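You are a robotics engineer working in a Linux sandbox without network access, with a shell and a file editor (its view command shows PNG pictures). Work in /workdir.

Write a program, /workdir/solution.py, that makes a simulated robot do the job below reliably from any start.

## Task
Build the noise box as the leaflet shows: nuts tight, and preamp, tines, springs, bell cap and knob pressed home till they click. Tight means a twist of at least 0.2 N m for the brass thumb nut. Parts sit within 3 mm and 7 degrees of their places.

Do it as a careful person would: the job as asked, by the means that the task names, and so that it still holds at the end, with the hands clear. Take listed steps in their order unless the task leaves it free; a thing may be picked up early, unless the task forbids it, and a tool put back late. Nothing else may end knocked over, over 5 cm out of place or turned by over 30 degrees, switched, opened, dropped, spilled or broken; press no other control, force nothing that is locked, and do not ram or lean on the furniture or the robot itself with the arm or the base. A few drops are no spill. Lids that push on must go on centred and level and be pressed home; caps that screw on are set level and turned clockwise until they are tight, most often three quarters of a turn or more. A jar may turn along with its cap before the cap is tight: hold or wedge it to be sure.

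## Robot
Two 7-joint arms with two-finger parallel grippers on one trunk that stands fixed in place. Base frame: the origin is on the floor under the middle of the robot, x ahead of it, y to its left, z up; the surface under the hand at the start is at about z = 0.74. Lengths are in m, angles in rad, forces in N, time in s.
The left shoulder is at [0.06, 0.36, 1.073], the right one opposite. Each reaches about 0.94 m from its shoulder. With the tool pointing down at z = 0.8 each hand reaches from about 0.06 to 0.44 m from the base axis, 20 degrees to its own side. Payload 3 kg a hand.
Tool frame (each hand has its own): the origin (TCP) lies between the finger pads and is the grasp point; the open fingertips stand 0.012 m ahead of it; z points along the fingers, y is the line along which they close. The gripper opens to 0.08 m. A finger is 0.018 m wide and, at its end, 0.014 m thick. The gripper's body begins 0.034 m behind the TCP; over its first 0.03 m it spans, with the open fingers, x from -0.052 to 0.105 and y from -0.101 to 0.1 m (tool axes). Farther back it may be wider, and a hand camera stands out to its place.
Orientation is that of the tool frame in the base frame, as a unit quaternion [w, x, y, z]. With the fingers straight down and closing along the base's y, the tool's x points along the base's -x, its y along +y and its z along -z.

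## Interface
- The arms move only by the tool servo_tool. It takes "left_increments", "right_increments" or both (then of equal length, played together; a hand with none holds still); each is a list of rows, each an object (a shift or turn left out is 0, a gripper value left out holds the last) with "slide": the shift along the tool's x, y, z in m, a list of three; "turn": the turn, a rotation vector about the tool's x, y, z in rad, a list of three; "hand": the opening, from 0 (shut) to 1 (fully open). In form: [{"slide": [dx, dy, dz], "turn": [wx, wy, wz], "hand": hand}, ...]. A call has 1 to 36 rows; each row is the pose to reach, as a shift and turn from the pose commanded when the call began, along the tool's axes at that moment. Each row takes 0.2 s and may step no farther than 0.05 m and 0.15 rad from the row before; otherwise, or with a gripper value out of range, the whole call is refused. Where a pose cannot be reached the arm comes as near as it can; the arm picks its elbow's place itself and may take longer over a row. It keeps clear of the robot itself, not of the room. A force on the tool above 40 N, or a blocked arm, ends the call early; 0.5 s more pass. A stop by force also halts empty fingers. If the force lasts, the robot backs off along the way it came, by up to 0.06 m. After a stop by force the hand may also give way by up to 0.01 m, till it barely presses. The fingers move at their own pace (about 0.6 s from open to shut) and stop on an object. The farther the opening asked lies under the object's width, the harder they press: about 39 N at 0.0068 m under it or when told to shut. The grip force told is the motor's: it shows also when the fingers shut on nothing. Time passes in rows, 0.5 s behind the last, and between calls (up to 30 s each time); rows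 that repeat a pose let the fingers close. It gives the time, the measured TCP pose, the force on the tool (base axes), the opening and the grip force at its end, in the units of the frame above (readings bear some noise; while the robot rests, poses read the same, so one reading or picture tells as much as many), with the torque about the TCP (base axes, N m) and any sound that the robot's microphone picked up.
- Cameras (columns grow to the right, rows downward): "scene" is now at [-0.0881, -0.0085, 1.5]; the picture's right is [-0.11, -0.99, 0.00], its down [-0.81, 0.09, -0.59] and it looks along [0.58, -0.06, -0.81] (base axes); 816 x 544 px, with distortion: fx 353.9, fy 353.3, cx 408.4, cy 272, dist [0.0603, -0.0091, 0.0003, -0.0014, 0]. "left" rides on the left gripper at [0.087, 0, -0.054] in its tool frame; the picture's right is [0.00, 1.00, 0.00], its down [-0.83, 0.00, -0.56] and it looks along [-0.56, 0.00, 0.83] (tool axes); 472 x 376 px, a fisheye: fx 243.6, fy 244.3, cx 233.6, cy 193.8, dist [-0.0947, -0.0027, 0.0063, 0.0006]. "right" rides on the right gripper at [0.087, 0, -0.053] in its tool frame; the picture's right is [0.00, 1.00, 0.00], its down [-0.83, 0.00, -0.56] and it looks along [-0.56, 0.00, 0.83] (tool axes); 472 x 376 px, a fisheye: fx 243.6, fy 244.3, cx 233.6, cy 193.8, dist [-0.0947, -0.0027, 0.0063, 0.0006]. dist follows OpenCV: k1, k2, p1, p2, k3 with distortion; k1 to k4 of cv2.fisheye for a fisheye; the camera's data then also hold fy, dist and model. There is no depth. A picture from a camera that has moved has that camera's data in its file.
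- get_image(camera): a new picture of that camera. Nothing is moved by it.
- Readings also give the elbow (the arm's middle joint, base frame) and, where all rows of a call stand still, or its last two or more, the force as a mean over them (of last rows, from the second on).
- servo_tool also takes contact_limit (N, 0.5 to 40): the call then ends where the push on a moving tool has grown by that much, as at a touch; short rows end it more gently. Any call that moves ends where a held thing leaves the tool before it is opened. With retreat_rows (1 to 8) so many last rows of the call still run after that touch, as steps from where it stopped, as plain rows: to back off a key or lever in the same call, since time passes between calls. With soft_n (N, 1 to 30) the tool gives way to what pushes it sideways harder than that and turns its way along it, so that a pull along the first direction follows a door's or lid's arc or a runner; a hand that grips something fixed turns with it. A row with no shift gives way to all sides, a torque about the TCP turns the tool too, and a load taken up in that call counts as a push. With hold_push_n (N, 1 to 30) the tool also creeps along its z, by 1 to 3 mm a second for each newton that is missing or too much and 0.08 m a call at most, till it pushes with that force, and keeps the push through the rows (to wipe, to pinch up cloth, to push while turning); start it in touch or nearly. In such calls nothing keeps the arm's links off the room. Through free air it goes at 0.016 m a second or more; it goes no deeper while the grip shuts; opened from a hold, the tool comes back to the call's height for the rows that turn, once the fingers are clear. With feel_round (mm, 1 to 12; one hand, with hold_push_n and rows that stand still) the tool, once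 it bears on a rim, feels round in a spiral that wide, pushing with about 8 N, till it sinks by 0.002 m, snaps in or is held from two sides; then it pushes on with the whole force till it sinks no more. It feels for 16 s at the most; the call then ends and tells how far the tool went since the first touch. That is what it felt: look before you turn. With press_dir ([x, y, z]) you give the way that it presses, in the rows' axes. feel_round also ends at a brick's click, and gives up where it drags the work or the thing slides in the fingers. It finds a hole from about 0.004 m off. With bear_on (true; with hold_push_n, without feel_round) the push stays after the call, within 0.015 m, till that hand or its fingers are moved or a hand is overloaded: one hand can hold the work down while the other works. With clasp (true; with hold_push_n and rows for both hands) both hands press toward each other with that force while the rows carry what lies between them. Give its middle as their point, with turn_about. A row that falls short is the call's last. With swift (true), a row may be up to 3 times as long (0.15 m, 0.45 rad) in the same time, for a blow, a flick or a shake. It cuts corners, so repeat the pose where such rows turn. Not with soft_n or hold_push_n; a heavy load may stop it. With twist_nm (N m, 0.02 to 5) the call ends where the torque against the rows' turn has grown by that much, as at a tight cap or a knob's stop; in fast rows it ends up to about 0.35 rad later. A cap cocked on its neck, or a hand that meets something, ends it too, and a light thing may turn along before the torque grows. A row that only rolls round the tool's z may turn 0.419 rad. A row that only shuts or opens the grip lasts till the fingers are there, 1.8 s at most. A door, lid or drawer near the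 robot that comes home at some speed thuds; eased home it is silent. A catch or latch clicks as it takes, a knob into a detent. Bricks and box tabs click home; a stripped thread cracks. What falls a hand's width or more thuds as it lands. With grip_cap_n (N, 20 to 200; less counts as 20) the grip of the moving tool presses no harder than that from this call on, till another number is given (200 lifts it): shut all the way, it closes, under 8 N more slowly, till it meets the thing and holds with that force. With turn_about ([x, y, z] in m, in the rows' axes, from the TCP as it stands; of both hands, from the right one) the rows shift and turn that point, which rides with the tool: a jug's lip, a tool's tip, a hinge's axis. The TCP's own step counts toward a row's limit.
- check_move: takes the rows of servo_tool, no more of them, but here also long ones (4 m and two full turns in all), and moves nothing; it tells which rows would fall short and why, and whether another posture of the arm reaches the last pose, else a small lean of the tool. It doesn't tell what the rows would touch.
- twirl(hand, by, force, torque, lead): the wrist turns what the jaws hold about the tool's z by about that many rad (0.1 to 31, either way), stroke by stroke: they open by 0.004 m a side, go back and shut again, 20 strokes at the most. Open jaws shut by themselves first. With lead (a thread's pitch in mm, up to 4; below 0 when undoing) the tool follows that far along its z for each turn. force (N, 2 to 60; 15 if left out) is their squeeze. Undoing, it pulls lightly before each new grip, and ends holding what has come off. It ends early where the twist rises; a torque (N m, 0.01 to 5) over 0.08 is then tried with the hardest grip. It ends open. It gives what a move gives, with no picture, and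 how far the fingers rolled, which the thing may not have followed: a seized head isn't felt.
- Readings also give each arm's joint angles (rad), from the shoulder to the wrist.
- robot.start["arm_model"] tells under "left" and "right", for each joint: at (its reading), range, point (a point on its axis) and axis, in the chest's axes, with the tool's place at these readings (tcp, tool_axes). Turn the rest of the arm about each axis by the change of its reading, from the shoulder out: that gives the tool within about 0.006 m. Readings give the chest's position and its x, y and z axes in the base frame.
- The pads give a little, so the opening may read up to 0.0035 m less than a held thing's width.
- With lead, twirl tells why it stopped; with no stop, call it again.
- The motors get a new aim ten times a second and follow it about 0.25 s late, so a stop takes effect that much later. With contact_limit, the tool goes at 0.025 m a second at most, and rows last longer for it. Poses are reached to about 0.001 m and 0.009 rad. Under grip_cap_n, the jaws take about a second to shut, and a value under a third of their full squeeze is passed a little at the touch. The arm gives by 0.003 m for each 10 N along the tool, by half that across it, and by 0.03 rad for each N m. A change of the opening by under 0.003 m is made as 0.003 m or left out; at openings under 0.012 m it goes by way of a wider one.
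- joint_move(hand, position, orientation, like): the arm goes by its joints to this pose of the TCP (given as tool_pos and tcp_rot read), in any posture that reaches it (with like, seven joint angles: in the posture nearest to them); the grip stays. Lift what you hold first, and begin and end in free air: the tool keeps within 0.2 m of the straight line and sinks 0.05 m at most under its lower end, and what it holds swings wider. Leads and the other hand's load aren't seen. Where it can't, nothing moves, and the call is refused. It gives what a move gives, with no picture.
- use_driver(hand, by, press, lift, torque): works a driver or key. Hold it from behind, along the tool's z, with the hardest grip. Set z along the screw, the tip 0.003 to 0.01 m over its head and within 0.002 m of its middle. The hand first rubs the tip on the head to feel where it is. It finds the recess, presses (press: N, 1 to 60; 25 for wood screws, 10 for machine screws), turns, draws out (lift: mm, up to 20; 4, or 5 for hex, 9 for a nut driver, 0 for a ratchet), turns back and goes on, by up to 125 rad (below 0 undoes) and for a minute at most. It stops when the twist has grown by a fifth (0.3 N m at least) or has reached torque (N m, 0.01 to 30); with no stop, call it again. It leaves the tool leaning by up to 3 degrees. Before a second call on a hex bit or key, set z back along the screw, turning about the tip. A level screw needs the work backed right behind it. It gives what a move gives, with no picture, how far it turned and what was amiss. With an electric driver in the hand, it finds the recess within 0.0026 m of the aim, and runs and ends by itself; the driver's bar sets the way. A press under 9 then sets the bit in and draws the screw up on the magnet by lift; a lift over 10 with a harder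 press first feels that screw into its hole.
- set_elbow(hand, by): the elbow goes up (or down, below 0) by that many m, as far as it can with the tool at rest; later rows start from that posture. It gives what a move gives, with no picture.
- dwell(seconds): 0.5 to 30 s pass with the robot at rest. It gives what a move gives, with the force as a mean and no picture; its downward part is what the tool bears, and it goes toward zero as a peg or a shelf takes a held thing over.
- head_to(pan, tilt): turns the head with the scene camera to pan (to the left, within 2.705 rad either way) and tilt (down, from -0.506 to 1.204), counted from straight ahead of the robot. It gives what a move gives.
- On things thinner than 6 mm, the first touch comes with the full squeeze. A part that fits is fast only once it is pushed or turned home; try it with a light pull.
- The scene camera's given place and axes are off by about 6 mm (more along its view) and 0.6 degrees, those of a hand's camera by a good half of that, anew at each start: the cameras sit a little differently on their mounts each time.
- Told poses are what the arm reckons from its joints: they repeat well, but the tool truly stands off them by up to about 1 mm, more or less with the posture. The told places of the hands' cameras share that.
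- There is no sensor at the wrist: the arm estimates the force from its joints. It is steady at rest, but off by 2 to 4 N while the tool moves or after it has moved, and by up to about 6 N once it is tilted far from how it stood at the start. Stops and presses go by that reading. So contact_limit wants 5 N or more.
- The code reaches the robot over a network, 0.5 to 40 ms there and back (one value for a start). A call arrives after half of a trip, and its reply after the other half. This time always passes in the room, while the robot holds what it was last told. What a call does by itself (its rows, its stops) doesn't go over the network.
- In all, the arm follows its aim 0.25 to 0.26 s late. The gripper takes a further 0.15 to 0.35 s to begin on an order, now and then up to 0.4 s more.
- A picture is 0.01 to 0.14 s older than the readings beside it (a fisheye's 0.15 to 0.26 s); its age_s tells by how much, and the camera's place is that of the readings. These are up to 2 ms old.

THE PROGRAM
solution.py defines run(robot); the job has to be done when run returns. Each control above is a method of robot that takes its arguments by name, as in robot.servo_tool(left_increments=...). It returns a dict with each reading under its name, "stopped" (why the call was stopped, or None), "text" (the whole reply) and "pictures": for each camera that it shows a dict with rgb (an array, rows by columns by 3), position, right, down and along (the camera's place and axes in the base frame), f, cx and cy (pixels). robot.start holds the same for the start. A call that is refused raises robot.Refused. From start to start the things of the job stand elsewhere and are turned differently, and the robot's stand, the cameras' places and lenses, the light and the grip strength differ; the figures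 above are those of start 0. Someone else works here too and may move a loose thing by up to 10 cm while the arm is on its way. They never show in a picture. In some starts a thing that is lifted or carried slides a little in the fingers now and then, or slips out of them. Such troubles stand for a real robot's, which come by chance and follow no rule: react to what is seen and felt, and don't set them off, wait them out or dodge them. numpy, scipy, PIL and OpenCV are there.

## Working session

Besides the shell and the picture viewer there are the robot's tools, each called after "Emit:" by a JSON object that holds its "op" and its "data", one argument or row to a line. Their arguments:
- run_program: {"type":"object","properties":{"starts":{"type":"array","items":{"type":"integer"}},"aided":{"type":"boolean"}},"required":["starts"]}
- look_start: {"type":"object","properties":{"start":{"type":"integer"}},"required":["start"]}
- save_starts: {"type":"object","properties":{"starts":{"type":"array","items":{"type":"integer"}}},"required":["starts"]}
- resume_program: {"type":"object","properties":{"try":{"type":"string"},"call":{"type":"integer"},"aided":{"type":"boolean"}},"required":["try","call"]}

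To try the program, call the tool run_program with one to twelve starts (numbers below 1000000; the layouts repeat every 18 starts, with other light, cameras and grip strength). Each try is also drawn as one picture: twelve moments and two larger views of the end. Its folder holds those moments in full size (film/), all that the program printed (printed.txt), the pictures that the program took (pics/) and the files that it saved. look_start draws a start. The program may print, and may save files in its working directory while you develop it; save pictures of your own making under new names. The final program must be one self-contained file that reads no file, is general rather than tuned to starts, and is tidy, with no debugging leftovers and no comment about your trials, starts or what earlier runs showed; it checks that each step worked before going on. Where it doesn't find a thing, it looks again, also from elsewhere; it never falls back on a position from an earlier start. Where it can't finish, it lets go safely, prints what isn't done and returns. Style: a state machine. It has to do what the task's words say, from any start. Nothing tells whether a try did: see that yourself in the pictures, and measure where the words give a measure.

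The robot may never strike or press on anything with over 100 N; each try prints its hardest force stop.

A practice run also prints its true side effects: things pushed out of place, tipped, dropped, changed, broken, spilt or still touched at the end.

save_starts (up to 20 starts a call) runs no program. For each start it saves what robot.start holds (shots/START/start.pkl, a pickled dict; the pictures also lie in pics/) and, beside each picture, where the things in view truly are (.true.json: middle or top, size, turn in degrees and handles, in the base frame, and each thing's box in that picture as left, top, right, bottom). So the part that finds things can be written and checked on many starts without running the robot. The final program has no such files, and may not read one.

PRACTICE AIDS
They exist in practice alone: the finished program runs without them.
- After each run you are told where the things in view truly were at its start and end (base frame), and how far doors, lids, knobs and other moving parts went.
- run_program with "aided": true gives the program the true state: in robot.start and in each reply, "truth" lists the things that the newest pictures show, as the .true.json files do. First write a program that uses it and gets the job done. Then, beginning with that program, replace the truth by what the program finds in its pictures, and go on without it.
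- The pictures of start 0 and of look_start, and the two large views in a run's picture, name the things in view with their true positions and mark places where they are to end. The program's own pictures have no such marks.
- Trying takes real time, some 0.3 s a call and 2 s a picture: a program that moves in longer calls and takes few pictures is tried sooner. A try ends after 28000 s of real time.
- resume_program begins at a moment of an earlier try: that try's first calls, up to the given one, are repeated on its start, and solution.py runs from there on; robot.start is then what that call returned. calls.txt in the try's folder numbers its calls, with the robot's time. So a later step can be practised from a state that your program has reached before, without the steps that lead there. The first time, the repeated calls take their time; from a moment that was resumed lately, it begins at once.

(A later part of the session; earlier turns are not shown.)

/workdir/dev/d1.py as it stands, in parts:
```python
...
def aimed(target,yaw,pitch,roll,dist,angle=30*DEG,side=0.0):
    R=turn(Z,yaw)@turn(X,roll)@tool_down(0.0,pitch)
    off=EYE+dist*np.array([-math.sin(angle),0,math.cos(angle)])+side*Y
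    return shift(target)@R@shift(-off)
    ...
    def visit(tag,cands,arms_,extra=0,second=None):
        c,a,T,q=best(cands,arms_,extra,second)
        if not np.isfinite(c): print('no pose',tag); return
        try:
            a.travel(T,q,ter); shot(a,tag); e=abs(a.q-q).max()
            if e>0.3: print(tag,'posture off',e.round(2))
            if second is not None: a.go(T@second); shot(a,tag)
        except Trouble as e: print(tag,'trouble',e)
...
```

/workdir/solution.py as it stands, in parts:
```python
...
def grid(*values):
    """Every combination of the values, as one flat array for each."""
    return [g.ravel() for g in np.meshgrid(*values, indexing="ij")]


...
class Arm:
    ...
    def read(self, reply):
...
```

```bash
cd /workdir && cat dev/src/00_head.py dev/src/10_kin.py
```

```text
"""Builds the noise box of the leaflet with two arms and their hand cameras.

Parts are found by colour, measured by fitting their outlines to pictures, and fitted one after
the other by a state machine (Builder). Lengths are in metres, except that shapes are given in
millimetres. Poses are 4 x 4 matrices; most functions take whole stacks of them.
"""
import math
from dataclasses import dataclass, field
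from enum import Enum, auto

import cv2
import numpy as np
from scipy.spatial.transform import Rotation

MM = 1e-3
DEG = math.pi / 180
X, Y, Z = np.eye(3)
DOWN = np.diag([-1.0, 1.0, -1.0, 1.0])


class Trouble(Exception):
    """A step did not go as planned."""


# ------------------------------------------------------------------------------------- geometry

def unit(v):
    v = np.asarray(v, float)
    return v / np.maximum(np.linalg.norm(v, axis=-1, keepdims=True), 1e-12)


def rotation(v):
    v = np.asarray(v, float)
    return Rotation.from_rotvec(v.reshape(-1, 3)).as_matrix().reshape(v.shape + (3,))


def rotation_vector(R):
    return Rotation.from_matrix(R).as_rotvec()


def nearest_rotation(M):
    u, _, vt = np.linalg.svd(M)
    return u @ vt


def pose(R, p):
    R, p = np.asarray(R, float), np.asarray(p, float)
    T = np.zeros(np.broadcast_shapes(R.shape[:-2], p.shape[:-1]) + (4, 4))
    T[..., :3, :3], T[..., :3, 3], T[..., 3, 3] = R, p, 1
    return T


def shift(p):
    return pose(np.eye(3), p)


def along(axis, distance):
    return shift(np.multiply.outer(distance, axis))


def turn(axis, angle):
    return pose(rotation(np.multiply.outer(angle, axis)), np.zeros(3))


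def inverse(T):
    R = T[..., :3, :3].swapaxes(-1, -2)
    return pose(R, -(R @ T[..., :3, 3:])[..., 0])


def apply(T, points):
    return points @ T[..., :3, :3].swapaxes(-1, -2) + T[..., None, :3, 3]


def place(T):
    return T[..., :3, 3]


def tilt(T):
    """The angle between a pose's z axis and the vertical."""
    return np.arccos(np.clip(T[..., 2, 2], -1, 1))


def heading(T):
    return np.arctan2(T[..., 1, 0], T[..., 0, 0])


def gap(a, b):
    return np.linalg.norm(np.asarray(a) - b, axis=-1)


def grid(*values):
    """Every combination of the values, as one flat array for each."""
    return [g.ravel() for g in np.meshgrid(*values, indexing="ij")]


def span(low, high, step):
    return np.linspace(low, high, max(2, math.ceil(abs(high - low) / step) + 1))


def tool_down(yaw, pitch=0.0):
    """Fingers down, turned by yaw, and leaning by pitch so that the camera rises."""
    return turn(Z, yaw) @ turn(Y, pitch) @ DOWN


# ----------------------------------------------------------------------------------- kinematics

class Kinematics:
    """Forward and inverse kinematics of one arm, and balls that cover its links."""

    COLUMN, UPPER, FOREARM, WRIST, HAND = np.s_[:4], np.s_[4:7], np.s_[7:9], np.s_[9:12], np.s_[12:]
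    RADII = MM * np.array([95, 80, 75, 110, 80, 80, 105, 75, 80, 85, 70, 55, 45, 45, 35, 35])
    HAND_BALLS = MM * np.array([[0, 0, -130], [0, 70, -65], [0, -70, -65], [88, 0, -62], [0, 0, -10]])

    def __init__(self, start, side):
        model = start["arm_model"][side]
        chest, axes = np.array(start["chest position"]), np.array(start["chest axes"]).T
        self.at = np.array(model["at"])
        self.low, self.high = np.array(model["range"]).T
        self.points = np.array(model["point"]) @ axes.T + chest
        self.axes = unit(np.array(model["axis"]) @ axes.T)
        self.tool = pose(nearest_rotation(axes @ np.array(model["tool_axes"]).T),
                         axes @ model["tcp"] + chest)
        self.shoulder = self.points[1]
        self.rest = np.array([0.0, 0.2, 0.0, 2.0, 0.0, 0.9, (self.low[6] + self.high[6]) / 2])
        self.skew = np.array([np.cross(np.eye(3), axis) for axis in self.axes])

    def forward(self, q):
        """The tool's pose, with every joint's point and axis."""
        R, t = np.tile(np.eye(3), (len(q), 1, 1)), np.zeros((len(q), 3))
        points, axes = [], []
        for point, axis, K, angle in zip(self.points, self.axes, self.skew, (q - self.at).T):
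            points.append(R @ point + t)
            axes.append(R @ axis)
            angle = angle[:, None, None]
            R = R @ (np.eye(3) + np.sin(angle) * K + (1 - np.cos(angle)) * (K @ K))
            t = points[-1] - R @ point
        return pose(R, t) @ self.tool, np.stack(points, 1), np.stack(axes, 1)

    def balls(self, q):
        tool, points, _ = self.forward(q)
        shoulder, upper, elbow, wrist, flange = (points[:, k] for k in (1, 2, 3, 5, 6))
        links = [shoulder - drop * Z for drop in (0.3, 0.2, 0.1, 0.0)]
        links += [(shoulder + upper) / 2, upper, elbow, (2 * elbow + wrist) / 3,
                  (elbow + 2 * wrist) / 3, wrist, flange]
        return np.concatenate([np.stack(links, 1), apply(tool, self.HAND_BALLS)], 1)

    def room(self, balls, others):
        """The least gap that the arm leaves to itself and to the other arm's balls."""
        def between(mine, theirs, centres):
            apart = gap(balls[:, mine, None], centres[:, None, theirs])
            return (apart - self.RADII[mine, None] - self.RADII[theirs]).min((1, 2))

        return np.minimum.reduce([between(np.s_[9:], np.s_[:5], balls),
                                  between(self.HAND, np.s_[5:9], balls),
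                                  between(np.s_[4:], np.s_[:], others)])

    def strain(self, q):
        """How awkward postures are, and the gradient of that."""
        weight = np.array([0.0, 0.0, 0.25, 0.0, 0.1, 0.0, 0.03])
        low = self.low + [0.4, 0.3, 0.4, 1.0, 0.4, 0.4, 0.7]
        high = self.high - [0.4, 0.3, 0.4, 0.25, 0.4, 0.3, 0.7]
        over = np.maximum(q - high, 0) - np.maximum(low - q, 0)
        steep = np.array([6.0, 8.0, 6.0, 14.0, 6.0, 8.0, 4.0])
        off = q - self.rest
        return (weight * off ** 2 + steep * over ** 2).sum(1), 2 * (weight * off + steep * over)

    def solve(self, goals, q, relax=True, steps=26):
        """Postures near the seeds q for the goals, and whether each reaches its goal."""
        low, high = self.low + [0.1, 0.1, 0.1, 0.6, 0.1, 0.1, 0.12], self.high - 0.05
        for step in range(steps + 1):
            tool, points, axes = self.forward(q)
            twist = rotation_vector(goals[..., :3, :3] @ tool[:, :3, :3].swapaxes(1, 2))
            error = np.hstack([place(goals) - place(tool), 0.3 * twist])
            if step == steps:
                break
            J = np.concatenate([np.cross(axes, place(tool)[:, None] - points), 0.3 * axes], 2)
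            pull = np.zeros_like(q)
            if relax and step < steps - 5:
                pull = np.clip(-0.12 * self.strain(q)[1], -0.2, 0.2)
            error -= np.einsum("njk,nj->nk", J, pull)
            damped = J.swapaxes(1, 2) @ J + 2e-4 * np.eye(6)
            move = pull + (J @ np.linalg.solve(damped, error[..., None]))[..., 0]
            move /= np.maximum(1, np.abs(move).max(1) / 0.5)[:, None]
            q = np.clip(q + move, low, high)
        return q, np.linalg.norm(error, axis=1) < MM

    def seeds(self, goals, swivel):
        """Rough postures for the goals, with the elbow swung aside by swivel."""
        q = np.tile(self.rest, (len(goals), 1))
        reach = place(goals @ along(Z, -0.2)) - self.shoulder
        q[:, 0] = np.arctan2(reach[:, 1], reach[:, 0]) * np.sign(self.axes[0, 2]) - swivel
        q[:, 1] += 0.5 * abs(swivel)
        q[:, 2] = swivel
        tool, _, axes = self.forward(q)
        have, want = tool[:, :3, 1], goals[:, :3, 1]
        roll = np.arctan2((want * np.cross(axes[:, 6], have)).sum(1), (want * have).sum(1))
        q[:, 6] = np.clip(q[:, 6] + roll, self.low[6], self.high[6])
        return q
```

```bash
cd /workdir && cat dev/src/20_shapes.py
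```

```text
# --------------------------------------------------------------------------------------- shapes

@dataclass
class Solid:
    """An upright box or cylinder in a shape's frame. Its sizes are given in millimetres."""

    half: tuple
    low: float
    high: float
    at: tuple = (0, 0)
    round: bool = False

    def __post_init__(self):
        self.centre = MM * np.array([*self.at, (self.low + self.high) / 2])
        self.size = MM * np.array([*self.half, (self.high - self.low) / 2])

    def depth(self, points):
        """How deep the points lie inside; negative outside."""
        off = np.abs(points - self.centre)
        if self.round:
            return np.minimum(self.size[0] - np.hypot(off[..., 0], off[..., 1]),
                              self.size[2] - off[..., 2])
        return (self.size - off).min(-1)

    def rim(self, step):
        """Points round the upright faces, and the outward direction at each."""
        if self.round:
            angle = np.linspace(0, math.tau, max(10, round(math.tau * self.size[0] / step)), False)
            out = np.stack([np.cos(angle), np.sin(angle), 0 * angle], 1)
            return self.centre * [1, 1, 0] + self.size[0] * out, out
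        points, normals = [], []
        for out in (X, Y, -X, -Y):
            side = np.cross(Z, out)
            length = abs(side @ self.size)
            count = max(3, round(2 * length / step))
            run = np.linspace(-length, length, 2 * count + 1)[1::2]
            points.append(self.centre * [1, 1, 0] + out * self.size + np.outer(run, side))
            normals.append(np.tile(out, (count, 1)))
        return np.vstack(points), np.vstack(normals)

    def skin(self, step):
        x, y, z = grid(span(-self.size[0], self.size[0], step),
                       span(-self.size[1], self.size[1], step), [-self.size[2], self.size[2]])
        ends = np.stack([x, y, z], 1) + self.centre
        rim = self.rim(step)[0]
        walls = [rim + z * Z for z in span(self.low * MM, self.high * MM, step)]
        return np.vstack([ends[self.depth(ends) > -1e-6]] + walls)


def cylinder(radius, low, high, at=(0, 0)):
    return Solid((radius, radius), low, high, at, True)


class Shape:
    """Solids for clearance and sight, and sample points on the edges that show in pictures."""

    def __init__(self, solids, step, colours=()):
        self.solids, self.step, self.colours = solids, step * MM, colours
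        self.cloud = np.vstack([solid.skin(1.4 * MM) for solid in solids])
        self.hull = np.vstack([solid.skin(4 * MM) for solid in solids])
        self.centre = (self.cloud.min(0) + self.cloud.max(0)) / 2
        self.radius = gap(self.cloud, self.centre).max()
        self.sharp, self.limbs = np.zeros((0, 17)), np.zeros((0, 6))

    def add(self, *columns):
        """Edge samples: point, tangent, way out, the two faces that meet, colour and shade."""
        count = len(columns[0])
        block = np.hstack([np.broadcast_to(np.atleast_1d(c), (count, np.atleast_1d(c).shape[-1]))
                           for c in columns])
        self.sharp = np.vstack([self.sharp, block])

    def outline(self, solid, colour=-1, top=True, bottom=True, step=None):
        """Adds the edges and limbs of a solid."""
        step = step * MM if step else self.step
        rim, out = solid.rim(step)
        for shown, height, face in ((top, solid.high, Z), (bottom, solid.low, -Z)):
            if shown:
                self.add(rim + height * MM * Z, np.cross(Z, out), out + face, out, face, colour, 0)
        heights = span(solid.low * MM, solid.high * MM, step / 2)[1:-1:2]
        for height in heights:
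            if solid.round:
                limbs = [[*solid.centre[:2], height, solid.size[0], side, colour] for side in (-1, 1)]
                self.limbs = np.vstack([self.limbs, limbs])
            else:
                out = np.array([X + Y, X - Y, Y - X, -X - Y])
                corners = solid.centre * [1, 1, 0] + out * solid.size + height * Z
                self.add(corners, Z, out, out * X, out * Y, colour, 0)
        return self

    def mark(self, solid, shade=0, face=Z, colour=-1, step=None):
        """Adds the rim of a hole or patch; shade is 1 if it is lighter inside and -1 if darker."""
        rim, out = solid.rim(step * MM if step else self.step)
        self.add(rim + solid.high * MM * Z, np.cross(Z, out), out, face, face, colour, shade)
        return self

    def edges(self, eye):
        """For each eye: points, ways across the edges, which show, and which are outline."""
        point, tangent, out, first, second = (self.sharp[:, k:k + 3] for k in range(0, 15, 3))
        sight = unit(eye[:, None] - point)
        facing = [(sight * face).sum(-1) > 0.03 for face in (first, second)]
        across = unit(np.cross(tangent, sight))
        across *= np.sign((across * out).sum(-1))[..., None]
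        centre, radius, side = self.limbs[:, :3], self.limbs[:, 3:4], self.limbs[:, 4:5]
        toward = (eye[:, None] - centre) * [1, 1, 0]
        cosine = np.minimum(radius / (np.linalg.norm(toward, axis=-1, keepdims=True) + 1e-9), 1)
        toward = unit(toward)
        aside = cosine * toward + side * np.sqrt(1 - cosine ** 2) * np.cross(Z, toward)
        seen = cosine[..., 0] < 0.5
        return (np.concatenate([point + 0 * sight, centre + radius * aside], 1),
                np.concatenate([across, aside], 1),
                np.concatenate([facing[0] | facing[1], seen], 1),
                np.concatenate([facing[0] ^ facing[1], seen], 1))

    @property
    def paints(self):
        return np.concatenate([self.sharp[:, 15], self.limbs[:, 5]]).astype(int)

    @property
    def shades(self):
        return np.concatenate([self.sharp[:, 16], 0 * self.limbs[:, 5]])

    def depth(self, points):
        return np.max([solid.depth(points) for solid in self.solids], 0)


STUDS = [(-103, -53), (-103, 53), (103, -53), (103, 53)]
PEGS = [(-48, 48), (0, 48), (48, 48)]
HOLES = [(-65 + 26 * k, 10) for k in range(6)]
POST, SHAFT = (-42, -38), (48, -40)
PREAMP_FRAME, PUCK_FRAME, BATTERY_FRAME = (-58, 0), (0, 8), (58, 14)
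FLOOR, RIM, DECK = 10.0, 40.0, 45.0
TINES = {"red": 115, "orange": 105, "yellow": 95, "green": 85, "blue": 75, "purple": 65}


def case_shape():
    """The case: x to the right, y away from the robot, z up from its underside."""
    outside = Solid((118, 68), 0, RIM)
    frames = [(Solid((18.4, 25.3), FLOOR, 15, PREAMP_FRAME), Solid((15.6, 22.7), FLOOR, 15, PREAMP_FRAME)),
              (cylinder(22.4, FLOOR, 15, PUCK_FRAME), cylinder(18.6, FLOOR, 15, PUCK_FRAME)),
              (Solid((29.1, 16.4), FLOOR, 15, BATTERY_FRAME), Solid((26.1, 13.7), FLOOR, 15, BATTERY_FRAME))]
    pins = [cylinder(2.8, RIM, 62, at) for at in STUDS] + [cylinder(2.9, 46, 56, SHAFT)]
    walls = [Solid((118, 4), 0, RIM, (0, y)) for y in (-64, 64)]
    walls += [Solid((4, 68), 0, RIM, (x, 0)) for x in (-114, 114)]
    walls += [Solid((7.5, 7.5), 0, RIM, at) for at in STUDS]
    shape = Shape([Solid((118, 68), 0, FLOOR), cylinder(11, FLOOR, 38, SHAFT), cylinder(4.7, 38, 46, SHAFT)]
                  + walls + pins + [outer for outer, _ in frames], 12, ("walnut",))
    shape.outline(outside, 0)
    for outer, inner in frames:
        shape.mark(outer, 1, step=7).mark(inner, -1, step=7)
    for pin in pins:
        shape.outline(pin, bottom=False, step=3)
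    return shape


def board_shape():
    """The soundboard in the axes of the case, z up from its top face."""
    plate, bridge = Solid((118, 68), -5, 0), Solid((80, 9), 0, 18, (0, 10))
    post = [cylinder(6, 0, 24, POST), cylinder(2.8, 24, 37, POST)]
    pegs = [cylinder(3, 1.5, 11.5, at) for at in PEGS]
    washers = [cylinder(9.5, 0, 1.5, at) for at in PEGS]
    shape = Shape([plate, bridge] + post + pegs + washers, 12, ("wood", "walnut"))
    shape.outline(plate, 0, bottom=False).outline(bridge, 1, step=9)
    shape.outline(post[0], step=5).outline(post[1], bottom=False, step=4)
    for washer in washers:
        shape.mark(washer, step=5)
    for x, y in HOLES:
        shape.mark(cylinder(2.9, 0, 18, (x, y)), -1).mark(cylinder(4.8, -1, 0, (x, -5.5)))
    return shape


def nut_shape():
    disc, boss = cylinder(12.5, 4, 14), cylinder(8, 0, 4)
    shape = Shape([disc, boss], 2.5, ("brass",)).outline(disc, 0).outline(boss, 0, top=False, step=4)
    return shape.mark(cylinder(3.1, 0, 14), -1).mark(cylinder(3.1, -1, 0), -1, -Z)


def plain_shape(radius, height, colour):
    """A knob or cap: closed on top, with a bore underneath."""
    body = cylinder(radius, 0, height)
    return Shape([body], radius / 5, (colour,)).outline(body, 0).mark(cylinder(3, -1, 0), -1, -Z)


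def bell_shape():
    body = cylinder(23.9, 0, 18)
    return Shape([body], 4, ("copper",)).outline(body, 0).mark(cylinder(3.4, 0, 18), -1, step=1.5)


def puck_shape():
    body = cylinder(18, 0, 24)
    return Shape([body], 3.5, ("teal",)).outline(body, 0).mark(cylinder(13, 0, 24), 1)


def battery_shape():
    body = Solid((24, 13), 0, 17)
    return Shape([body], 4, ("black",)).outline(body, 0).mark(Solid((18, 9), 0, 17), 1)


def preamp_shape():
    body = Solid((15, 22), 0, 19)
    return Shape([body], 4, ("green",)).outline(body, 0)


def spring_shape():
    base, coil = cylinder(10, 0, 14), cylinder(8.7, 14, 59)
    shape = Shape([base, coil], 2.5, ("black", "steel"))
    return shape.outline(base, 0).outline(coil, 1, bottom=False, step=4)


def tine_shape(colour):
    foot, collar, rod = cylinder(2.5, 0, 15), cylinder(7.5, 15, 40), cylinder(2.5, 40, TINES[colour])
    shape = Shape([foot, collar, rod], 2.5, (colour, "brass")).outline(collar, 0)
    return shape.outline(rod, 1, bottom=False, step=5).outline(foot, 1, top=False, bottom=False, step=4)
```

```bash
cd /workdir && cat dev/src/30_view.py dev/src/50_terrain.py
```

```text
# ------------------------------------------------------------------------------------- pictures

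EYE = MM * np.array([87.0, 0.0, -54.0])


def finger_corners(opening):
    """Boxes round the parts of the two fingers, as corners in the tool frame."""
    inner = opening / 2 / MM
    sections = [(12, 9, inner, inner + 14), (-7, 9, inner, inner + 14),
                (-22, 10.5, inner + 3, inner + 27), (-34, 10.5, inner + 3, inner + 27)]
    rings = [MM * np.array([[x, y, z] for x in (-half, half) for y in (near, far)])
             for z, half, near, far in sections]
    return [np.vstack(pair) * [1, side, 1] for pair in zip(rings, rings[1:]) for side in (-1, 1)]


class Mount:
    """How a camera truly sits, as seen from where it is said to sit."""

    def __init__(self):
        self.offset = np.eye(4)


class View:
    """One picture with its camera model and the mask of the pixels that show the room."""

    def __init__(self, picture, mount, tool=None, opening=0.0):
        axes = np.array([picture["right"], picture["down"], picture["along"]]).T
        self.told, self.mount, self.tool = pose(nearest_rotation(axes), picture["position"]), mount, tool
        self.focal = np.array([picture["f"], picture.get("fy", picture["f"])])
        self.middle = np.array([picture["cx"], picture["cy"]])
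        self.dist, self.fisheye = picture["dist"], picture["model"] == "fisheye"
        self.image = cv2.GaussianBlur(np.asarray(picture["rgb"], np.float32), (0, 0), 0.6)
        self.mask = np.ones(self.image.shape[:2], np.float32)
        self.maps = {}
        if tool is not None:
            self.mask_gripper(opening)

    @property
    def pose(self):
        return self.told @ self.mount.offset

    def mask_gripper(self, opening):
        v, u = np.indices(self.mask.shape)
        off = np.stack([u, v], -1) - self.middle
        self.mask[np.linalg.norm(off / self.focal, axis=-1) > 0.92] = 0
        edge = self.project(apply(self.tool, MM * np.array([[22, y, -33] for y in span(-105, 105, 10)])))
        self.mask[v > np.interp(u, *edge[np.argsort(edge[:, 0])].T) - 6] = 0
        for corners in finger_corners(opening):
            outline = cv2.convexHull(self.project(apply(self.tool, corners)).round().astype(np.int32))
            cv2.fillConvexPoly(self.mask, outline, 0)
        self.mask = cv2.erode(self.mask, np.ones((5, 5)), borderValue=0)

    def pixels(self, points):
        """Pixels of points that are given in the camera's frame."""
        x, y, z = np.moveaxis(points, -1, 0)
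        k = self.dist
        if self.fisheye:
            r = np.hypot(x, y) + 1e-9
            angle = np.arctan2(r, z)
            s = angle * angle
            scale = angle * (1 + s * (k[0] + s * (k[1] + s * (k[2] + s * k[3])))) / r
            u, v = x * scale, y * scale
        else:
            x, y = (np.clip(c / np.maximum(z, MM), -1.6, 1.6) for c in (x, y))
            s = x * x + y * y
            scale = 1 + s * (k[0] + s * (k[1] + s * k[4]))
            u = x * scale + 2 * k[2] * x * y + k[3] * (s + 2 * x * x)
            v = y * scale + 2 * k[3] * x * y + k[2] * (s + 2 * y * y)
        return np.stack([u, v], -1) * self.focal + self.middle

    def project(self, points):
        return self.pixels(apply(inverse(self.pose), points))

    def shows(self, points):
        return sample(self.mask, self.project(points)[None])[0] > 0.99


def sample(image, pixels, method=cv2.INTER_LINEAR):
    return cv2.remap(image, pixels.astype(np.float32), None, method)


# ---------------------------------------------------------------------------------------- world

@dataclass
class Body:
    shape: Shape
    pose: np.ndarray

    @property
    def centre(self):
        return apply(self.pose, self.shape.centre[None])[0]


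@dataclass
class Bench:
    """The table: the mat as a pose with half sizes, and where the leaflet stands behind it."""

    mat: np.ndarray
    half: np.ndarray
    leaflet: float

    MAT_THICKNESS, LEAFLET_SLOPE, LEAFLET_HEIGHT, SIDE_ROOM = 9 * MM, 3.6, 0.31, 0.22

    def inside(self, points):
        """How far the points lie within the mat's edge."""
        return (self.half - np.abs(apply(inverse(self.mat), points)[..., :2])).min(-1)

    def ground(self, points):
        return self.mat[2, 3] - self.MAT_THICKNESS * (self.inside(points) < 0)

    def height(self, points):
        """The ground with the leaflet, and with walls where the room is not known to be free."""
        rise = np.clip((points[..., 0] - self.leaflet) * self.LEAFLET_SLOPE, 0, self.LEAFLET_HEIGHT)
        walled = np.abs(points[..., 1] - self.mat[1, 3]) > self.half[1] + self.SIDE_ROOM
        walled &= (points[..., 1] < 0) | (points[..., 0] > self.leaflet)
        return self.ground(points) + rise + 2.0 * (walled | (points[..., 0] > self.leaflet + 0.25))


class Terrain:
    """A height map of the bench and of the bodies on it, widened by margins on demand."""

    CELL, COARSE, CORNER, SIZE = 2 * MM, 4, np.array([-0.1, -1.0]), (640, 920)

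    def __init__(self, bench, bodies):
        cells = np.moveaxis(np.indices(self.SIZE), 0, -1)
        self.points = np.dstack([self.CORNER + (cells + 0.5) * self.CELL, np.zeros(self.SIZE)])
        self.height = bench.height(self.points).astype(np.float32)
        for body in bodies:
            cloud = apply(body.pose, body.shape.cloud)
            cloud = cloud[np.argsort(cloud[:, 2])]
            cell = self.cells(cloud)
            self.height[cell] = np.maximum(self.height[cell], cloud[:, 2])
        self.widened = {0: self.height}

    def cells(self, points, step=1):
        index = ((points[..., :2] - self.CORNER) / self.CELL).astype(int)
        return tuple(np.clip(index[..., k], 0, self.SIZE[k] - 1) // step for k in (0, 1))

    def above(self, points, margin):
        """Heights of the points over the highest thing within margin millimetres of each."""
        step = self.COARSE if margin > 12 else 1
        if margin not in self.widened:
            height = self.height.reshape(self.SIZE[0] // step, step, -1, step).max((1, 3))
            reach = round(margin * MM / self.CELL / step)
            disc = np.hypot(*(np.indices((2 * reach + 1,) * 2) - reach)) < reach + 0.45
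            self.widened[margin] = cv2.dilate(height, disc.astype(np.uint8))
        return points[..., 2] - self.widened[margin][self.cells(points, step)]

    def in_sight(self, eyes, target, start):
        """Whether nothing stands between each eye and the target, from start away from it."""
        steps = np.arange(start, 0.15, 3 * MM)
        rays = target + unit(eyes - target)[:, None] * steps[:, None]
        return self.above(rays, 4).min(1) > 0


def slab(x, y, z, step):
    """Points on the faces of a box that is given by its ranges in millimetres."""
    ranges = (x, y, z)
    points = np.stack(grid(*(span(low, high, step) for low, high in ranges)), 1)
    on_face = np.any([np.isin(points[:, k], ranges[k]) for k in range(3)], 0)
    return MM * points[on_face & ((points[:, 2] > z[0]) | (z[1] - z[0] < 12))]


def finger_points(opening):
    inner = opening / 2 / MM
    finger = np.vstack([slab((-9, 9), (inner, inner + 14), (-8, 12), 4.6),
                        slab((-10, 10), (inner + 3, inner + 21), (-20, -13), 7),
                        slab((-10, 10), (inner + 3, inner + 27), (-32, -21), 8)])
    return np.vstack([finger, finger * [1, -1, 1]])


PALM = np.vstack([slab((-22, 22), (-101, 101), (-44, -34), 8), slab((-32, 32), (-101, 101), (-100, -46), 11),
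                  slab((-52, -25), (-21, 21), (-80, -47), 8), slab((30, 68), (-14, 14), (-80, -56), 10),
                  slab((68, 110), (-24, 24), (-90, -45), 9)]
                 + [cylinder(52, -150, -100).skin(17 * MM)])
HAND_HULL = np.vstack([slab((-32, 32), (-101, 101), (-100, -34), 30), slab((-52, 110), (-24, 24), (-90, -45), 30),
                       slab((-9, 9), (-54, 54), (-20, 12), 24)])
```

```bash
cd /workdir && cat dev/src/60_arm.py dev/d1.py dev/fake.py
```

```text
# ----------------------------------------------------------------------------------------- arms

class Arm:
    """One arm: its readings, its camera, and moves that keep clear of the terrain."""

    OPEN = 0.08

    def __init__(self, robot, side):
        self.robot, self.side, self.mount = robot, side, Mount()
        self.kinematics = Kinematics(robot.start, side)
        outward = 1 if side == "left" else -1
        self.parking = np.array([0.4 * outward, -0.75, 0, 2.2, 0, 1.2, self.kinematics.rest[6]])
        self.other, self.load = None, np.zeros((0, 3))
        self.read(robot.start)

    def read(self, reply):
        w, x, y, z = reply[f"{self.side}_tcp_rot"]
        self.tool = pose(Rotation.from_quat([x, y, z, w]).as_matrix(), reply[f"{self.side}_tool_pos"])
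        self.q = np.array(reply[f"{self.side}_joint angles"])
        self.force = np.array(reply[f"{self.side}_contact_force"])
        self.opening = reply[f"{self.side}_opening"]
        self.stopped = reply.get("stopped") or ""
        self.heard = str(reply.get("heard") or "")
        self.short = any("out of reach" in key for key in reply)

    def look(self):
        picture = self.robot.get_image(camera=self.side)["pictures"][self.side]
        return View(picture, self.mount, self.tool, self.opening)

    def play(self, rows, **options):
        self.read(self.robot.servo_tool(**{f"{self.side}_increments": rows}, **options))

    def rows_to(self, goal, step):
        change = inverse(self.tool) @ goal
        slide, twist = place(change), rotation_vector(change[:3, :3])
        count = max(1, math.ceil(max(gap(slide, 0) / step, gap(twist, 0) / 0.14)))
        return [{"slide": (slide * k / count).tolist(), "turn": (twist * k / count).tolist()}
                for k in range(1, count + 1)]

    def slide(self, goal, step=0.045, opening=None, **options):
        """Moves the tool in a straight line; tells whether it got there without a stop."""
        while True:
            rows = self.rows_to(goal, step)
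            if opening is not None:
                rows = [dict(row, hand=min(1.0, opening / self.OPEN)) for row in rows]
            self.play(rows[:36], **options)
            if self.stopped or self.short or len(rows) <= 36:
                return not self.stopped and not self.short

    def go(self, goal, **options):
        if not self.slide(goal, **options) and (self.stopped or gap(place(self.tool), place(goal)) > 0.01):
            raise Trouble(self.stopped or f"the {self.side} arm falls short")

    def rise(self, height, **options):
        self.go(along(Z, height) @ self.tool, **options)

    def grip(self, opening, **options):
        self.play([{"hand": min(1.0, opening / self.OPEN)}], **options)

    def swing(self, q):
        """Goes to a posture by the joints; tells whether the robot agreed to."""
        goal = self.kinematics.forward(q[None])[0][0]
        x, y, z, w = Rotation.from_matrix(goal[:3, :3]).as_quat().tolist()
        try:
            self.read(self.robot.joint_move(hand=self.side, position=place(goal).tolist(),
                                            orientation=[w, x, y, z], like=q.tolist()))
        except self.robot.Refused:
            return False
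        if self.stopped:
            raise Trouble(self.stopped)
        return True

    @property
    def parked(self):
        return np.abs(self.q - self.parking)[:6].max() < 0.35

    def room(self, q, terrain, other):
        """The least gap between the arm's links and the robot or the terrain."""
        balls = self.kinematics.balls(q)
        room = self.kinematics.room(balls, self.other.kinematics.balls(other[None]))
        return np.minimum(room, (terrain.above(balls[:, 6:12], 72) - 0.075).min(1))

    def postures(self, goals, terrain, lift=0.07):
        """The best posture for each goal that also allows a lift, and its cost."""
        kinematics, count = self.kinematics, len(goals)
        seeds = np.vstack([kinematics.seeds(goals, swivel) for swivel in (0.0, 0.8, -0.8)])
        goals = np.tile(goals, (3, 1, 1))
        q, reached = kinematics.solve(goals, seeds)
        high, lifted = kinematics.solve(along(Z, lift) @ goals, q, False, 5)
        room = np.minimum(*(self.room(k, terrain, self.other.parking) for k in (q, high)))
        cost = np.maximum(kinematics.strain(q)[0], kinematics.strain(high)[0])
        cost += 20 * np.maximum(0.03 - room, 0)
        cost = np.where(reached & lifted & (room > 0), cost, np.inf).reshape(3, count)
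        best = cost.argmin(0)
        return q.reshape(3, count, 7)[best, np.arange(count)], cost.min(0)

    def effort(self, q):
        """What it costs to get to the postures from where the arms are."""
        return 0.04 * np.abs(q - self.q).max(-1) + (0.0 if self.other.parked else 0.15)

    def way_is_clear(self, postures, terrain):
        path = np.vstack([np.linspace(a, b, 4 + int(np.abs(b - a).max() / 0.1))
                          for a, b in zip(postures, postures[1:])])
        points = apply(self.kinematics.forward(path)[0], np.vstack([HAND_HULL, self.load]))
        return terrain.above(points, 24).min() > 0.015 and self.room(path, terrain, self.other.q).min() > -0.01

    def raised(self, q, height):
        """The posture with the tool that much higher, or None."""
        goal = along(Z, height) @ self.kinematics.forward(q[None])[0]
        q, reached = self.kinematics.solve(goal, q[None], False, 10)
        return q[0] if reached[0] else None

    def routes(self, goal, q):
        """Ways to a posture over ever greater heights: the rise at first, and postures to pass."""
        start, end = self.tool[2, 3], goal[2, 3]
        stations = [[], [self.kinematics.rest - [0, 0.35, 0, 0, 0, -0.1, 0]], [self.parking]]
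        for station in stations:
            for level in min(start, end) + np.array([0, 0.03, 0.06, 0.09, 0.13, 0.17, 0.22, 0.28]):
                rise = max(level - start, 0)
                ends = self.raised(self.q, rise), self.raised(q, max(level - end, 0))
                if all(posture is not None for posture in ends):
                    yield rise, [ends[0], *station, ends[1]]

    def travel(self, goal, q, terrain, opening=None, descend=True):
        """Brings the tool to the goal, or only over it, by a way that is clear."""
        if q is not self.parking:
            self.other.park(terrain)
        for rise, postures in self.routes(goal, q):
            if self.way_is_clear(postures, terrain):
                if rise > 5 * MM:
                    self.rise(rise)
                if not all(self.swing(posture) for posture in postures[1:]):
                    break
                if descend and self.tool[2, 3] - goal[2, 3] > 5 * MM:
                    self.go(goal, opening=opening)
                if opening is not None and abs(self.opening - opening) > 3 * MM:
                    self.grip(opening)
                return
        raise Trouble(f"the {self.side} arm finds no way")

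    def park(self, terrain):
        if not self.parked:
            self.travel(self.kinematics.forward(self.parking[None])[0][0], self.parking, terrain)

import pickle
LOG=[]
def shot(arm,tag):
    r=arm.robot.get_image(camera=arm.side); LOG.append(dict(tag=tag,side=arm.side,picture=r['pictures'][arm.side],tool=arm.tool,opening=arm.opening,q=arm.q,truth=r.get('truth')))
def aimed(target,yaw,pitch,roll,dist,angle=30*DEG,side=0.0):
    R=turn(Z,yaw)@turn(X,roll)@tool_down(0.0,pitch)
    off=EYE+dist*np.array([-math.sin(angle),0,math.cos(angle)])+side*Y
    return shift(target)@R@shift(-off)
def run(robot):
  try:
    arms={s:Arm(robot,s) for s in ('left','right')}; L,R=arms.values(); L.other,R.other=R,L
    truth=robot.start['truth']; red=np.array([t for t in truth if t['name']=='red tine'][0]['centre'])
    cp=np.array([red[0]-0.067,red[1]+0.29,0.749]); CT=shift(cp)@turn(Z,-89.1*DEG)
    bench=Bench(shift(cp+[-0.048,0,0]),np.array([0.16,0.40]),cp[0]+0.2)
    bodies=[Body(case_shape(),CT),Body(Shape([Solid((16,125),0,120)],5),shift([red[0],red[1]+0.02,0.749]))]
    for t in truth:
        c=np.array(t['centre']); h=t['foot_top_z'][1]-0.74
        if 'tine' in t['name']: continue
        s=Solid((118,68),0,h*1e3) if 'board' in t['name'] else cylinder(max(t['size'][:2])*600,0,h*1e3)
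        bodies.append(Body(Shape([s],5),shift([c[0],c[1],0.74])@turn(Z,t['yaw']*DEG)))
    ter=Terrain(bench,bodies)
    def best(cands,arms_,extra=0,second=None):
        out=[]
        for a in arms_:
            q,c=a.postures(cands,ter,0.02); c=c+extra+a.effort(q)
            for T in (cands,) if second is None else (cands,cands@second): c=np.where(ter.above(apply(T,HAND_HULL),16).min(1)>0.015,c,np.inf)
            i=np.argmin(c); out.append((c[i],a,cands[i],q[i]))
        return min(out,key=lambda o:o[0])
    def visit(tag,cands,arms_,extra=0,second=None):
        c,a,T,q=best(cands,arms_,extra,second)
        if not np.isfinite(c): print('no pose',tag); return
        try:
            a.travel(T,q,ter); shot(a,tag); e=abs(a.q-q).max()
            if e>0.3: print(tag,'posture off',e.round(2))
            if second is not None: a.go(T@second); shot(a,tag)
        except Trouble as e: print(tag,'trouble',e)
    yaws=np.arange(12)*30*DEG
    for a,ys in ((L,(0.36,0.22,0.07)),(R,(-0.42,-0.26,-0.09))):
        for k,y in enumerate(ys):
            yaw,pitch=grid(np.array([0,-20,20,-45,45,180])*DEG,np.array([20,30])*DEG)
            eye=place(bench.mat)+[0.03+0.05*(-1)**k,y,0.31]
            visit('survey',shift(eye)@tool_down(yaw,pitch)@shift(-EYE),[a],0.2*abs(np.sin(yaw)))
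        for yaw,pitch,roll,d in ((0,0.35,0,0.24),(0,-0.1,0,0.2),(1.3,0.45,0,0.21),(-1.3,0.0,0,0.2),(0,0.3,0.45*(1 if a is L else -1),0.2)):
            dy,dp=grid(np.array([0,0.3,-0.3,math.pi]),np.array([0,0.15,-0.15]))
            visit('calib',aimed(cp+[0,0,0.02],yaw+dy,pitch+dp,roll,d),[a],abs(np.sin(dy))+abs(dp))
    for t in sorted(truth,key=lambda t:t['centre'][1]):
        if t['name'] in ('orange tine','green tine','blue tine','purple tine'): continue
        big='board' in t['name']; b=0.07 if not big else 0.06
        yaw,pitch=grid(yaws,np.array([0,15,30,-15])*DEG)
        c=np.concatenate([aimed(np.array(t['centre']),yaw,pitch,0.0,d+0.06*big,side=b) for d in (0.18,0.22)])
        visit(t['name'],c,[L,R],np.concatenate([abs(pitch-0.15),abs(pitch-0.15)+0.2]),along(Y,2*b))
    yaw,pitch=grid(np.array([0,0.2,-0.2]),np.array([0.9,0.75,1.0]))
    visit('leaflet',aimed(cp+[0.27,0.05,0.21],yaw,pitch,0.0,0.2),[L,R],abs(yaw)+abs(pitch-0.9))
    for a in (L,R): a.park(ter)
    r=robot.get_image(camera='scene'); LOG.append(dict(tag='parked',side='scene',picture=r['pictures']['scene'],truth=r.get('truth')))
    LOG.append(dict(tag='start',side='scene',picture=robot.start['pictures']['scene'],truth=truth))
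  finally: pickle.dump(LOG,open('log.pkl','wb'))
# kinematic stand-in for the robot: catches coding errors before a real try
import pickle,sys,time
import numpy as np
class Fake:
    class Refused(Exception): pass
    def __init__(s,S,n):
        s.S=S; s.start=pickle.load(open(f'/workdir/shots/{n}/start.pkl','rb')); s.state=dict(s.start); s.n=0
        import json,glob
        tr={}
        for f in sorted(glob.glob(f'/workdir/shots/{n}/pics/*.true.json')):
            j=json.load(open(f)); j=j if isinstance(j,list) else next(v for v in j.values() if isinstance(v,list))
            for t in j: tr[(t['name'],tuple(t['centre']))]=t
        s.start['truth']=list(tr.values()); s.K={k:S['Kinematics'](s.start,k) for k in ('left','right')}
    def put(s,side,q):
        from scipy.spatial.transform import Rotation
        T=s.K[side].forward(np.array([q]))[0][0]; x,y,z,w=Rotation.from_matrix(T[:3,:3]).as_quat(); s.n+=1
        s.state.update({side+'_tool_pos':list(T[:3,3]),side+'_tcp_rot':[w,x,y,z],side+'_joint angles':list(q),'stopped':None}); return dict(s.state)
    def joint_move(s,hand,position,orientation,like): return s.put(hand,like)
    def get_image(s,camera): return dict(pictures={camera:s.start['pictures'][camera]})
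    def servo_tool(s,**kw):
        side='left' if 'left_increments' in kw else 'right'; r=kw[side+'_increments'][-1]; S=s.S; q=np.array([s.state[side+'_joint angles']])
        T=s.K[side].forward(q)[0]@S['pose'](S['rotation'](r.get('turn',[0,0,0])),r.get('slide',[0,0,0]))
        if 'hand' in r: s.state[side+'_opening']=r['hand']*0.08
        return s.put(side,s.K[side].solve(T,q,False)[0][0])
if __name__=='__main__':
    S={'__name__':'sol'}; import types; sys.modules['sol']=types.ModuleType('sol'); exec(compile(open('/workdir/solution.py').read(),'/workdir/solution.py','exec'),S)
    for n in sys.argv[1:]:
        t=time.time(); f=Fake(S,n); S['run'](f); print('start',n,'moves',f.n,'%.1fs'%(time.time()-t))
```

View /workdir/start0/pics/000_scene.png

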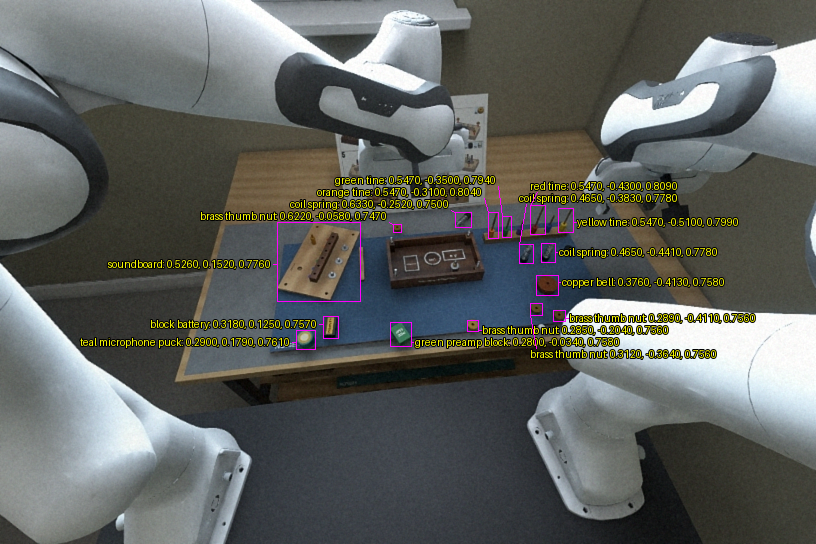

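```bash
cd /workdir && cat dev/tools.py dev/base.py && ls runs runs/012* | head -80
```

```text
import sys,pickle; sys.path.insert(0,'/workdir/dev')
from base import *
def logs(run): return pickle.load(open(f'/workdir/runs/{run}/log.pkl','rb'))
def cam(l): return Cam(l[2]['pictures'][l[1]])
def grid(ims,c,name):
    ims=list(ims); h=max(i.shape[0] for i in ims); w=max(i.shape[1] for i in ims)
    ims=[np.pad(i,((0,h-i.shape[0]),(0,w-i.shape[1]),(0,0))) for i in ims]
    while len(ims)%c: ims.append(ims[0]*0)
    save(name,np.vstack([np.hstack(ims[k:k+c]) for k in range(0,len(ims),c)]))
def big(im,f): return cv2.resize(np.ascontiguousarray(im),None,fx=f,fy=f,interpolation=cv2.INTER_CUBIC)
def ortho(c,R,p,z,hx,hy,res,gridmm=10):
    # object x to the right, y up
    im=c.warp(p+R@np.array([-hx,hy,z]),R[:,0]*res,-R[:,1]*res,int(2*hx/res),int(2*hy/res)).copy()
    if gridmm:
        for x in range(-int(hx*1000//gridmm)*gridmm,int(hx*1000),gridmm):
            for y in range(-int(hy*1000//gridmm)*gridmm,int(hy*1000),gridmm):
                u=int(round((x/1000+hx)/res)); v=int(round((hy-y/1000)/res))
                cv2.circle(im,(u,v),2 if (x%50==0 and y%50==0) else 1,(255,0,0) if (x==0 or y==0) else (0,255,255),-1)
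    return im
import math, pickle, json
import numpy as np
import cv2
from scipy.spatial.transform import Rotation as Rot

def unit(v):
    v=np.asarray(v,float); return v/np.linalg.norm(v)
def quat_mat(q): return Rot.from_quat([q[1],q[2],q[3],q[0]]).as_matrix()
def mat_quat(R):
    x,y,z,w=Rot.from_matrix(R).as_quat(); return [float(w),float(x),float(y),float(z)]
def rotv(v): return Rot.from_rotvec(v).as_matrix()
def Rz(a): return rotv([0,0,a])
def Ry(a): return rotv([0,a,0])
def Rx(a): return rotv([a,0,0])
DOWN=np.diag([-1.,1.,-1.])
class Cam:
    def __init__(s,p):
        s.rgb=p.get('rgb'); s.pos=np.array(p['position'],float)
        R=np.array([p['right'],p['down'],p['along']],float).T
        u,_,vt=np.linalg.svd(R); s.R=u@vt
        s.fx=p['f']; s.fy=p.get('fy',p['f']); s.cx=p['cx']; s.cy=p['cy']; s.dist=np.array(p['dist'],float); s.fish=p['model']=='fisheye'
    def project(s,P):
        P=np.asarray(P,float); c=(P-s.pos)@s.R
        x,y,z=c[...,0],c[...,1],c[...,2]; k=s.dist
        if s.fish:
            r=np.hypot(x,y)+1e-12; t=np.arctan2(r,z); t2=t*t
            d=t*(1+t2*(k[0]+t2*(k[1]+t2*(k[2]+t2*k[3]))))/r
            u,v=x*d,y*d
        else:
            z=np.maximum(z,1e-3); x,y=x/z,y/z; r2=x*x+y*y; g=1+r2*(k[0]+r2*(k[1]+r2*k[4]))
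            u=x*g+2*k[2]*x*y+k[3]*(r2+2*x*x); v=y*g+k[2]*(r2+2*y*y)+2*k[3]*x*y
        return np.stack([u*s.fx+s.cx,v*s.fy+s.cy],-1)
    def rays(s,uv):
        uv=np.asarray(uv,float); u=(uv[...,0]-s.cx)/s.fx; v=(uv[...,1]-s.cy)/s.fy; k=s.dist
        if s.fish:
            d=np.hypot(u,v)+1e-12; t=d.copy()
            for _ in range(12):
                t2=t*t; t=d/(1+t2*(k[0]+t2*(k[1]+t2*(k[2]+t2*k[3]))))
            c=np.stack([np.sin(t)*u/d,np.sin(t)*v/d,np.cos(t)],-1)
        else:
            x,y=u.copy(),v.copy()
            for _ in range(12):
                r2=x*x+y*y; g=1+r2*(k[0]+r2*(k[1]+r2*k[4]))
                x,y=(u-2*k[2]*x*y-k[3]*(r2+2*x*x))/g,(v-k[2]*(r2+2*y*y)-2*k[3]*x*y)/g
            c=np.stack([x,y,np.ones_like(x)],-1); c/=np.linalg.norm(c,axis=-1,keepdims=True)
        return c@s.R.T
    def at_z(s,uv,z):
        d=s.rays(uv); return s.pos+d*((z-s.pos[2])/d[...,2])[...,None]
    def warp(s,origin,du,dv,w,h):
        j,i=np.meshgrid(np.arange(w),np.arange(h))
        P=np.asarray(origin)+j[...,None]*np.asarray(du)+i[...,None]*np.asarray(dv)
        uv=s.project(P).astype(np.float32)
        return cv2.remap(s.rgb,uv[...,0],uv[...,1],cv2.INTER_CUBIC)
    def top(s,cx,cy,z,hx,hy,res):
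        return s.warp([cx+hx,cy+hy,z],[0,-res,0],[-res,0,0],int(2*hy/res),int(2*hx/res))
def load(path):
    p=json.load(open(path.replace('.png','.json'))); p['rgb']=cv2.imread(path)[...,::-1].copy(); return Cam(p)
def save(name,rgb): cv2.imwrite(name,np.ascontiguousarray(rgb[...,::-1]))
runs:
002_start1
003_start0
004_start0
005_start0
006_start0
007_start0
008_start0
009_start0
010_start0
011_start0
011_start1
011_start2
011_start3
011_start4
011_start5
011_start6
011_start7
012_start0

runs/012_start0:
calls.txt
film
film.png
log.pkl
pics
printed.txt
solution.py
```

```bash
cd /workdir && python3 - <<'E'
s=open('dev/d1.py').read()
s=s.replace("""    yaw,pitch=grid(np.array([0,0.2,-0.2]),np.array([0.9,0.75,1.0]))
    visit('leaflet',aimed(cp+[0.27,0.05,0.21],yaw,pitch,0.0,0.2),[L,R],abs(yaw)+abs(pitch-0.9))""",
"""    yaw,pitch=grid(np.array([math.pi,math.pi+0.2,math.pi-0.2]),np.array([-0.5,-0.3,-0.1]))
    yaw=np.concatenate([yaw,yaw-math.pi]); pitch=np.concatenate([pitch,pitch+1.1])
    c=np.concatenate([aimed(cp+[0.27,0.0,0.22],yaw,pitch,0.0,d) for d in (0.24,0.28,0.33)])
    visit('leaflet',c,[L,R],np.concatenate([abs(pitch-0.8)+k for k in (0,0.3,0.6)]))""")
s=s.replace("for d in (0.18,0.22)])\n        visit(t['name'],c,[L,R],np.concatenate([abs(pitch-0.15),abs(pitch-0.15)+0.2])","for d in (0.18,0.22,0.27)])\n        visit(t['name'],c,[L,R],np.concatenate([abs(pitch-0.15)+k for k in (0,0.2,0.5)])")
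open('dev/d1.py','w').write(s)
E
cat > dev/build.sh <<'E'
#!/bin/bash
# usage: dev/build.sh [extra files]  -> solution.py
cd /workdir; cat dev/src/*.py "$@" > solution.py
E
chmod +x dev/build.sh; dev/build.sh dev/d1.py; cd tmp && python3 ../dev/fake.py 0 1 4 5 7 9
```

```text
no pose leaflet
start 0 moves 55 4.8s
no pose leaflet
start 1 moves 55 4.9s
no pose leaflet
start 4 moves 58 5.3s
no pose leaflet
start 5 moves 56 4.7s
copper bell trouble the right arm finds no way
no pose leaflet
start 7 moves 55 5.4s
no pose leaflet
start 9 moves 56 4.8s
```

```bash
cd /workdir && python3 - <<'E'
s=open('dev/d1.py').read()
a=s.index("    yaw,pitch=grid(np.array([math.pi,math.pi+0.2")
b=s.index("    for a in (L,R): a.park")
s=s[:a]+"""    yaw,pitch=grid(np.array([0,0.2,-0.2]),np.array([-0.6,-0.45,-0.75]))
    c=np.concatenate([aimed(cp+[0.27,0.0,0.22],yaw,pitch,0.0,d) for d in (0.18,0.22,0.28)])
    visit('leaflet',c,[L,R],np.concatenate([abs(pitch+0.6)+k for k in (0,0.3,0.6)]))
"""+s[b:]
open('dev/d1.py','w').write(s)
E
dev/build.sh dev/d1.py; cd tmp && python3 ../dev/fake.py 0 1 4 5 7 9
```

```text
start 0 moves 56 5.2s
start 1 moves 56 4.1s
start 4 moves 59 5.3s
start 5 moves 57 4.9s
copper bell trouble the right arm finds no way
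start 7 moves 56 5.5s
start 9 moves 58 5.1s
```

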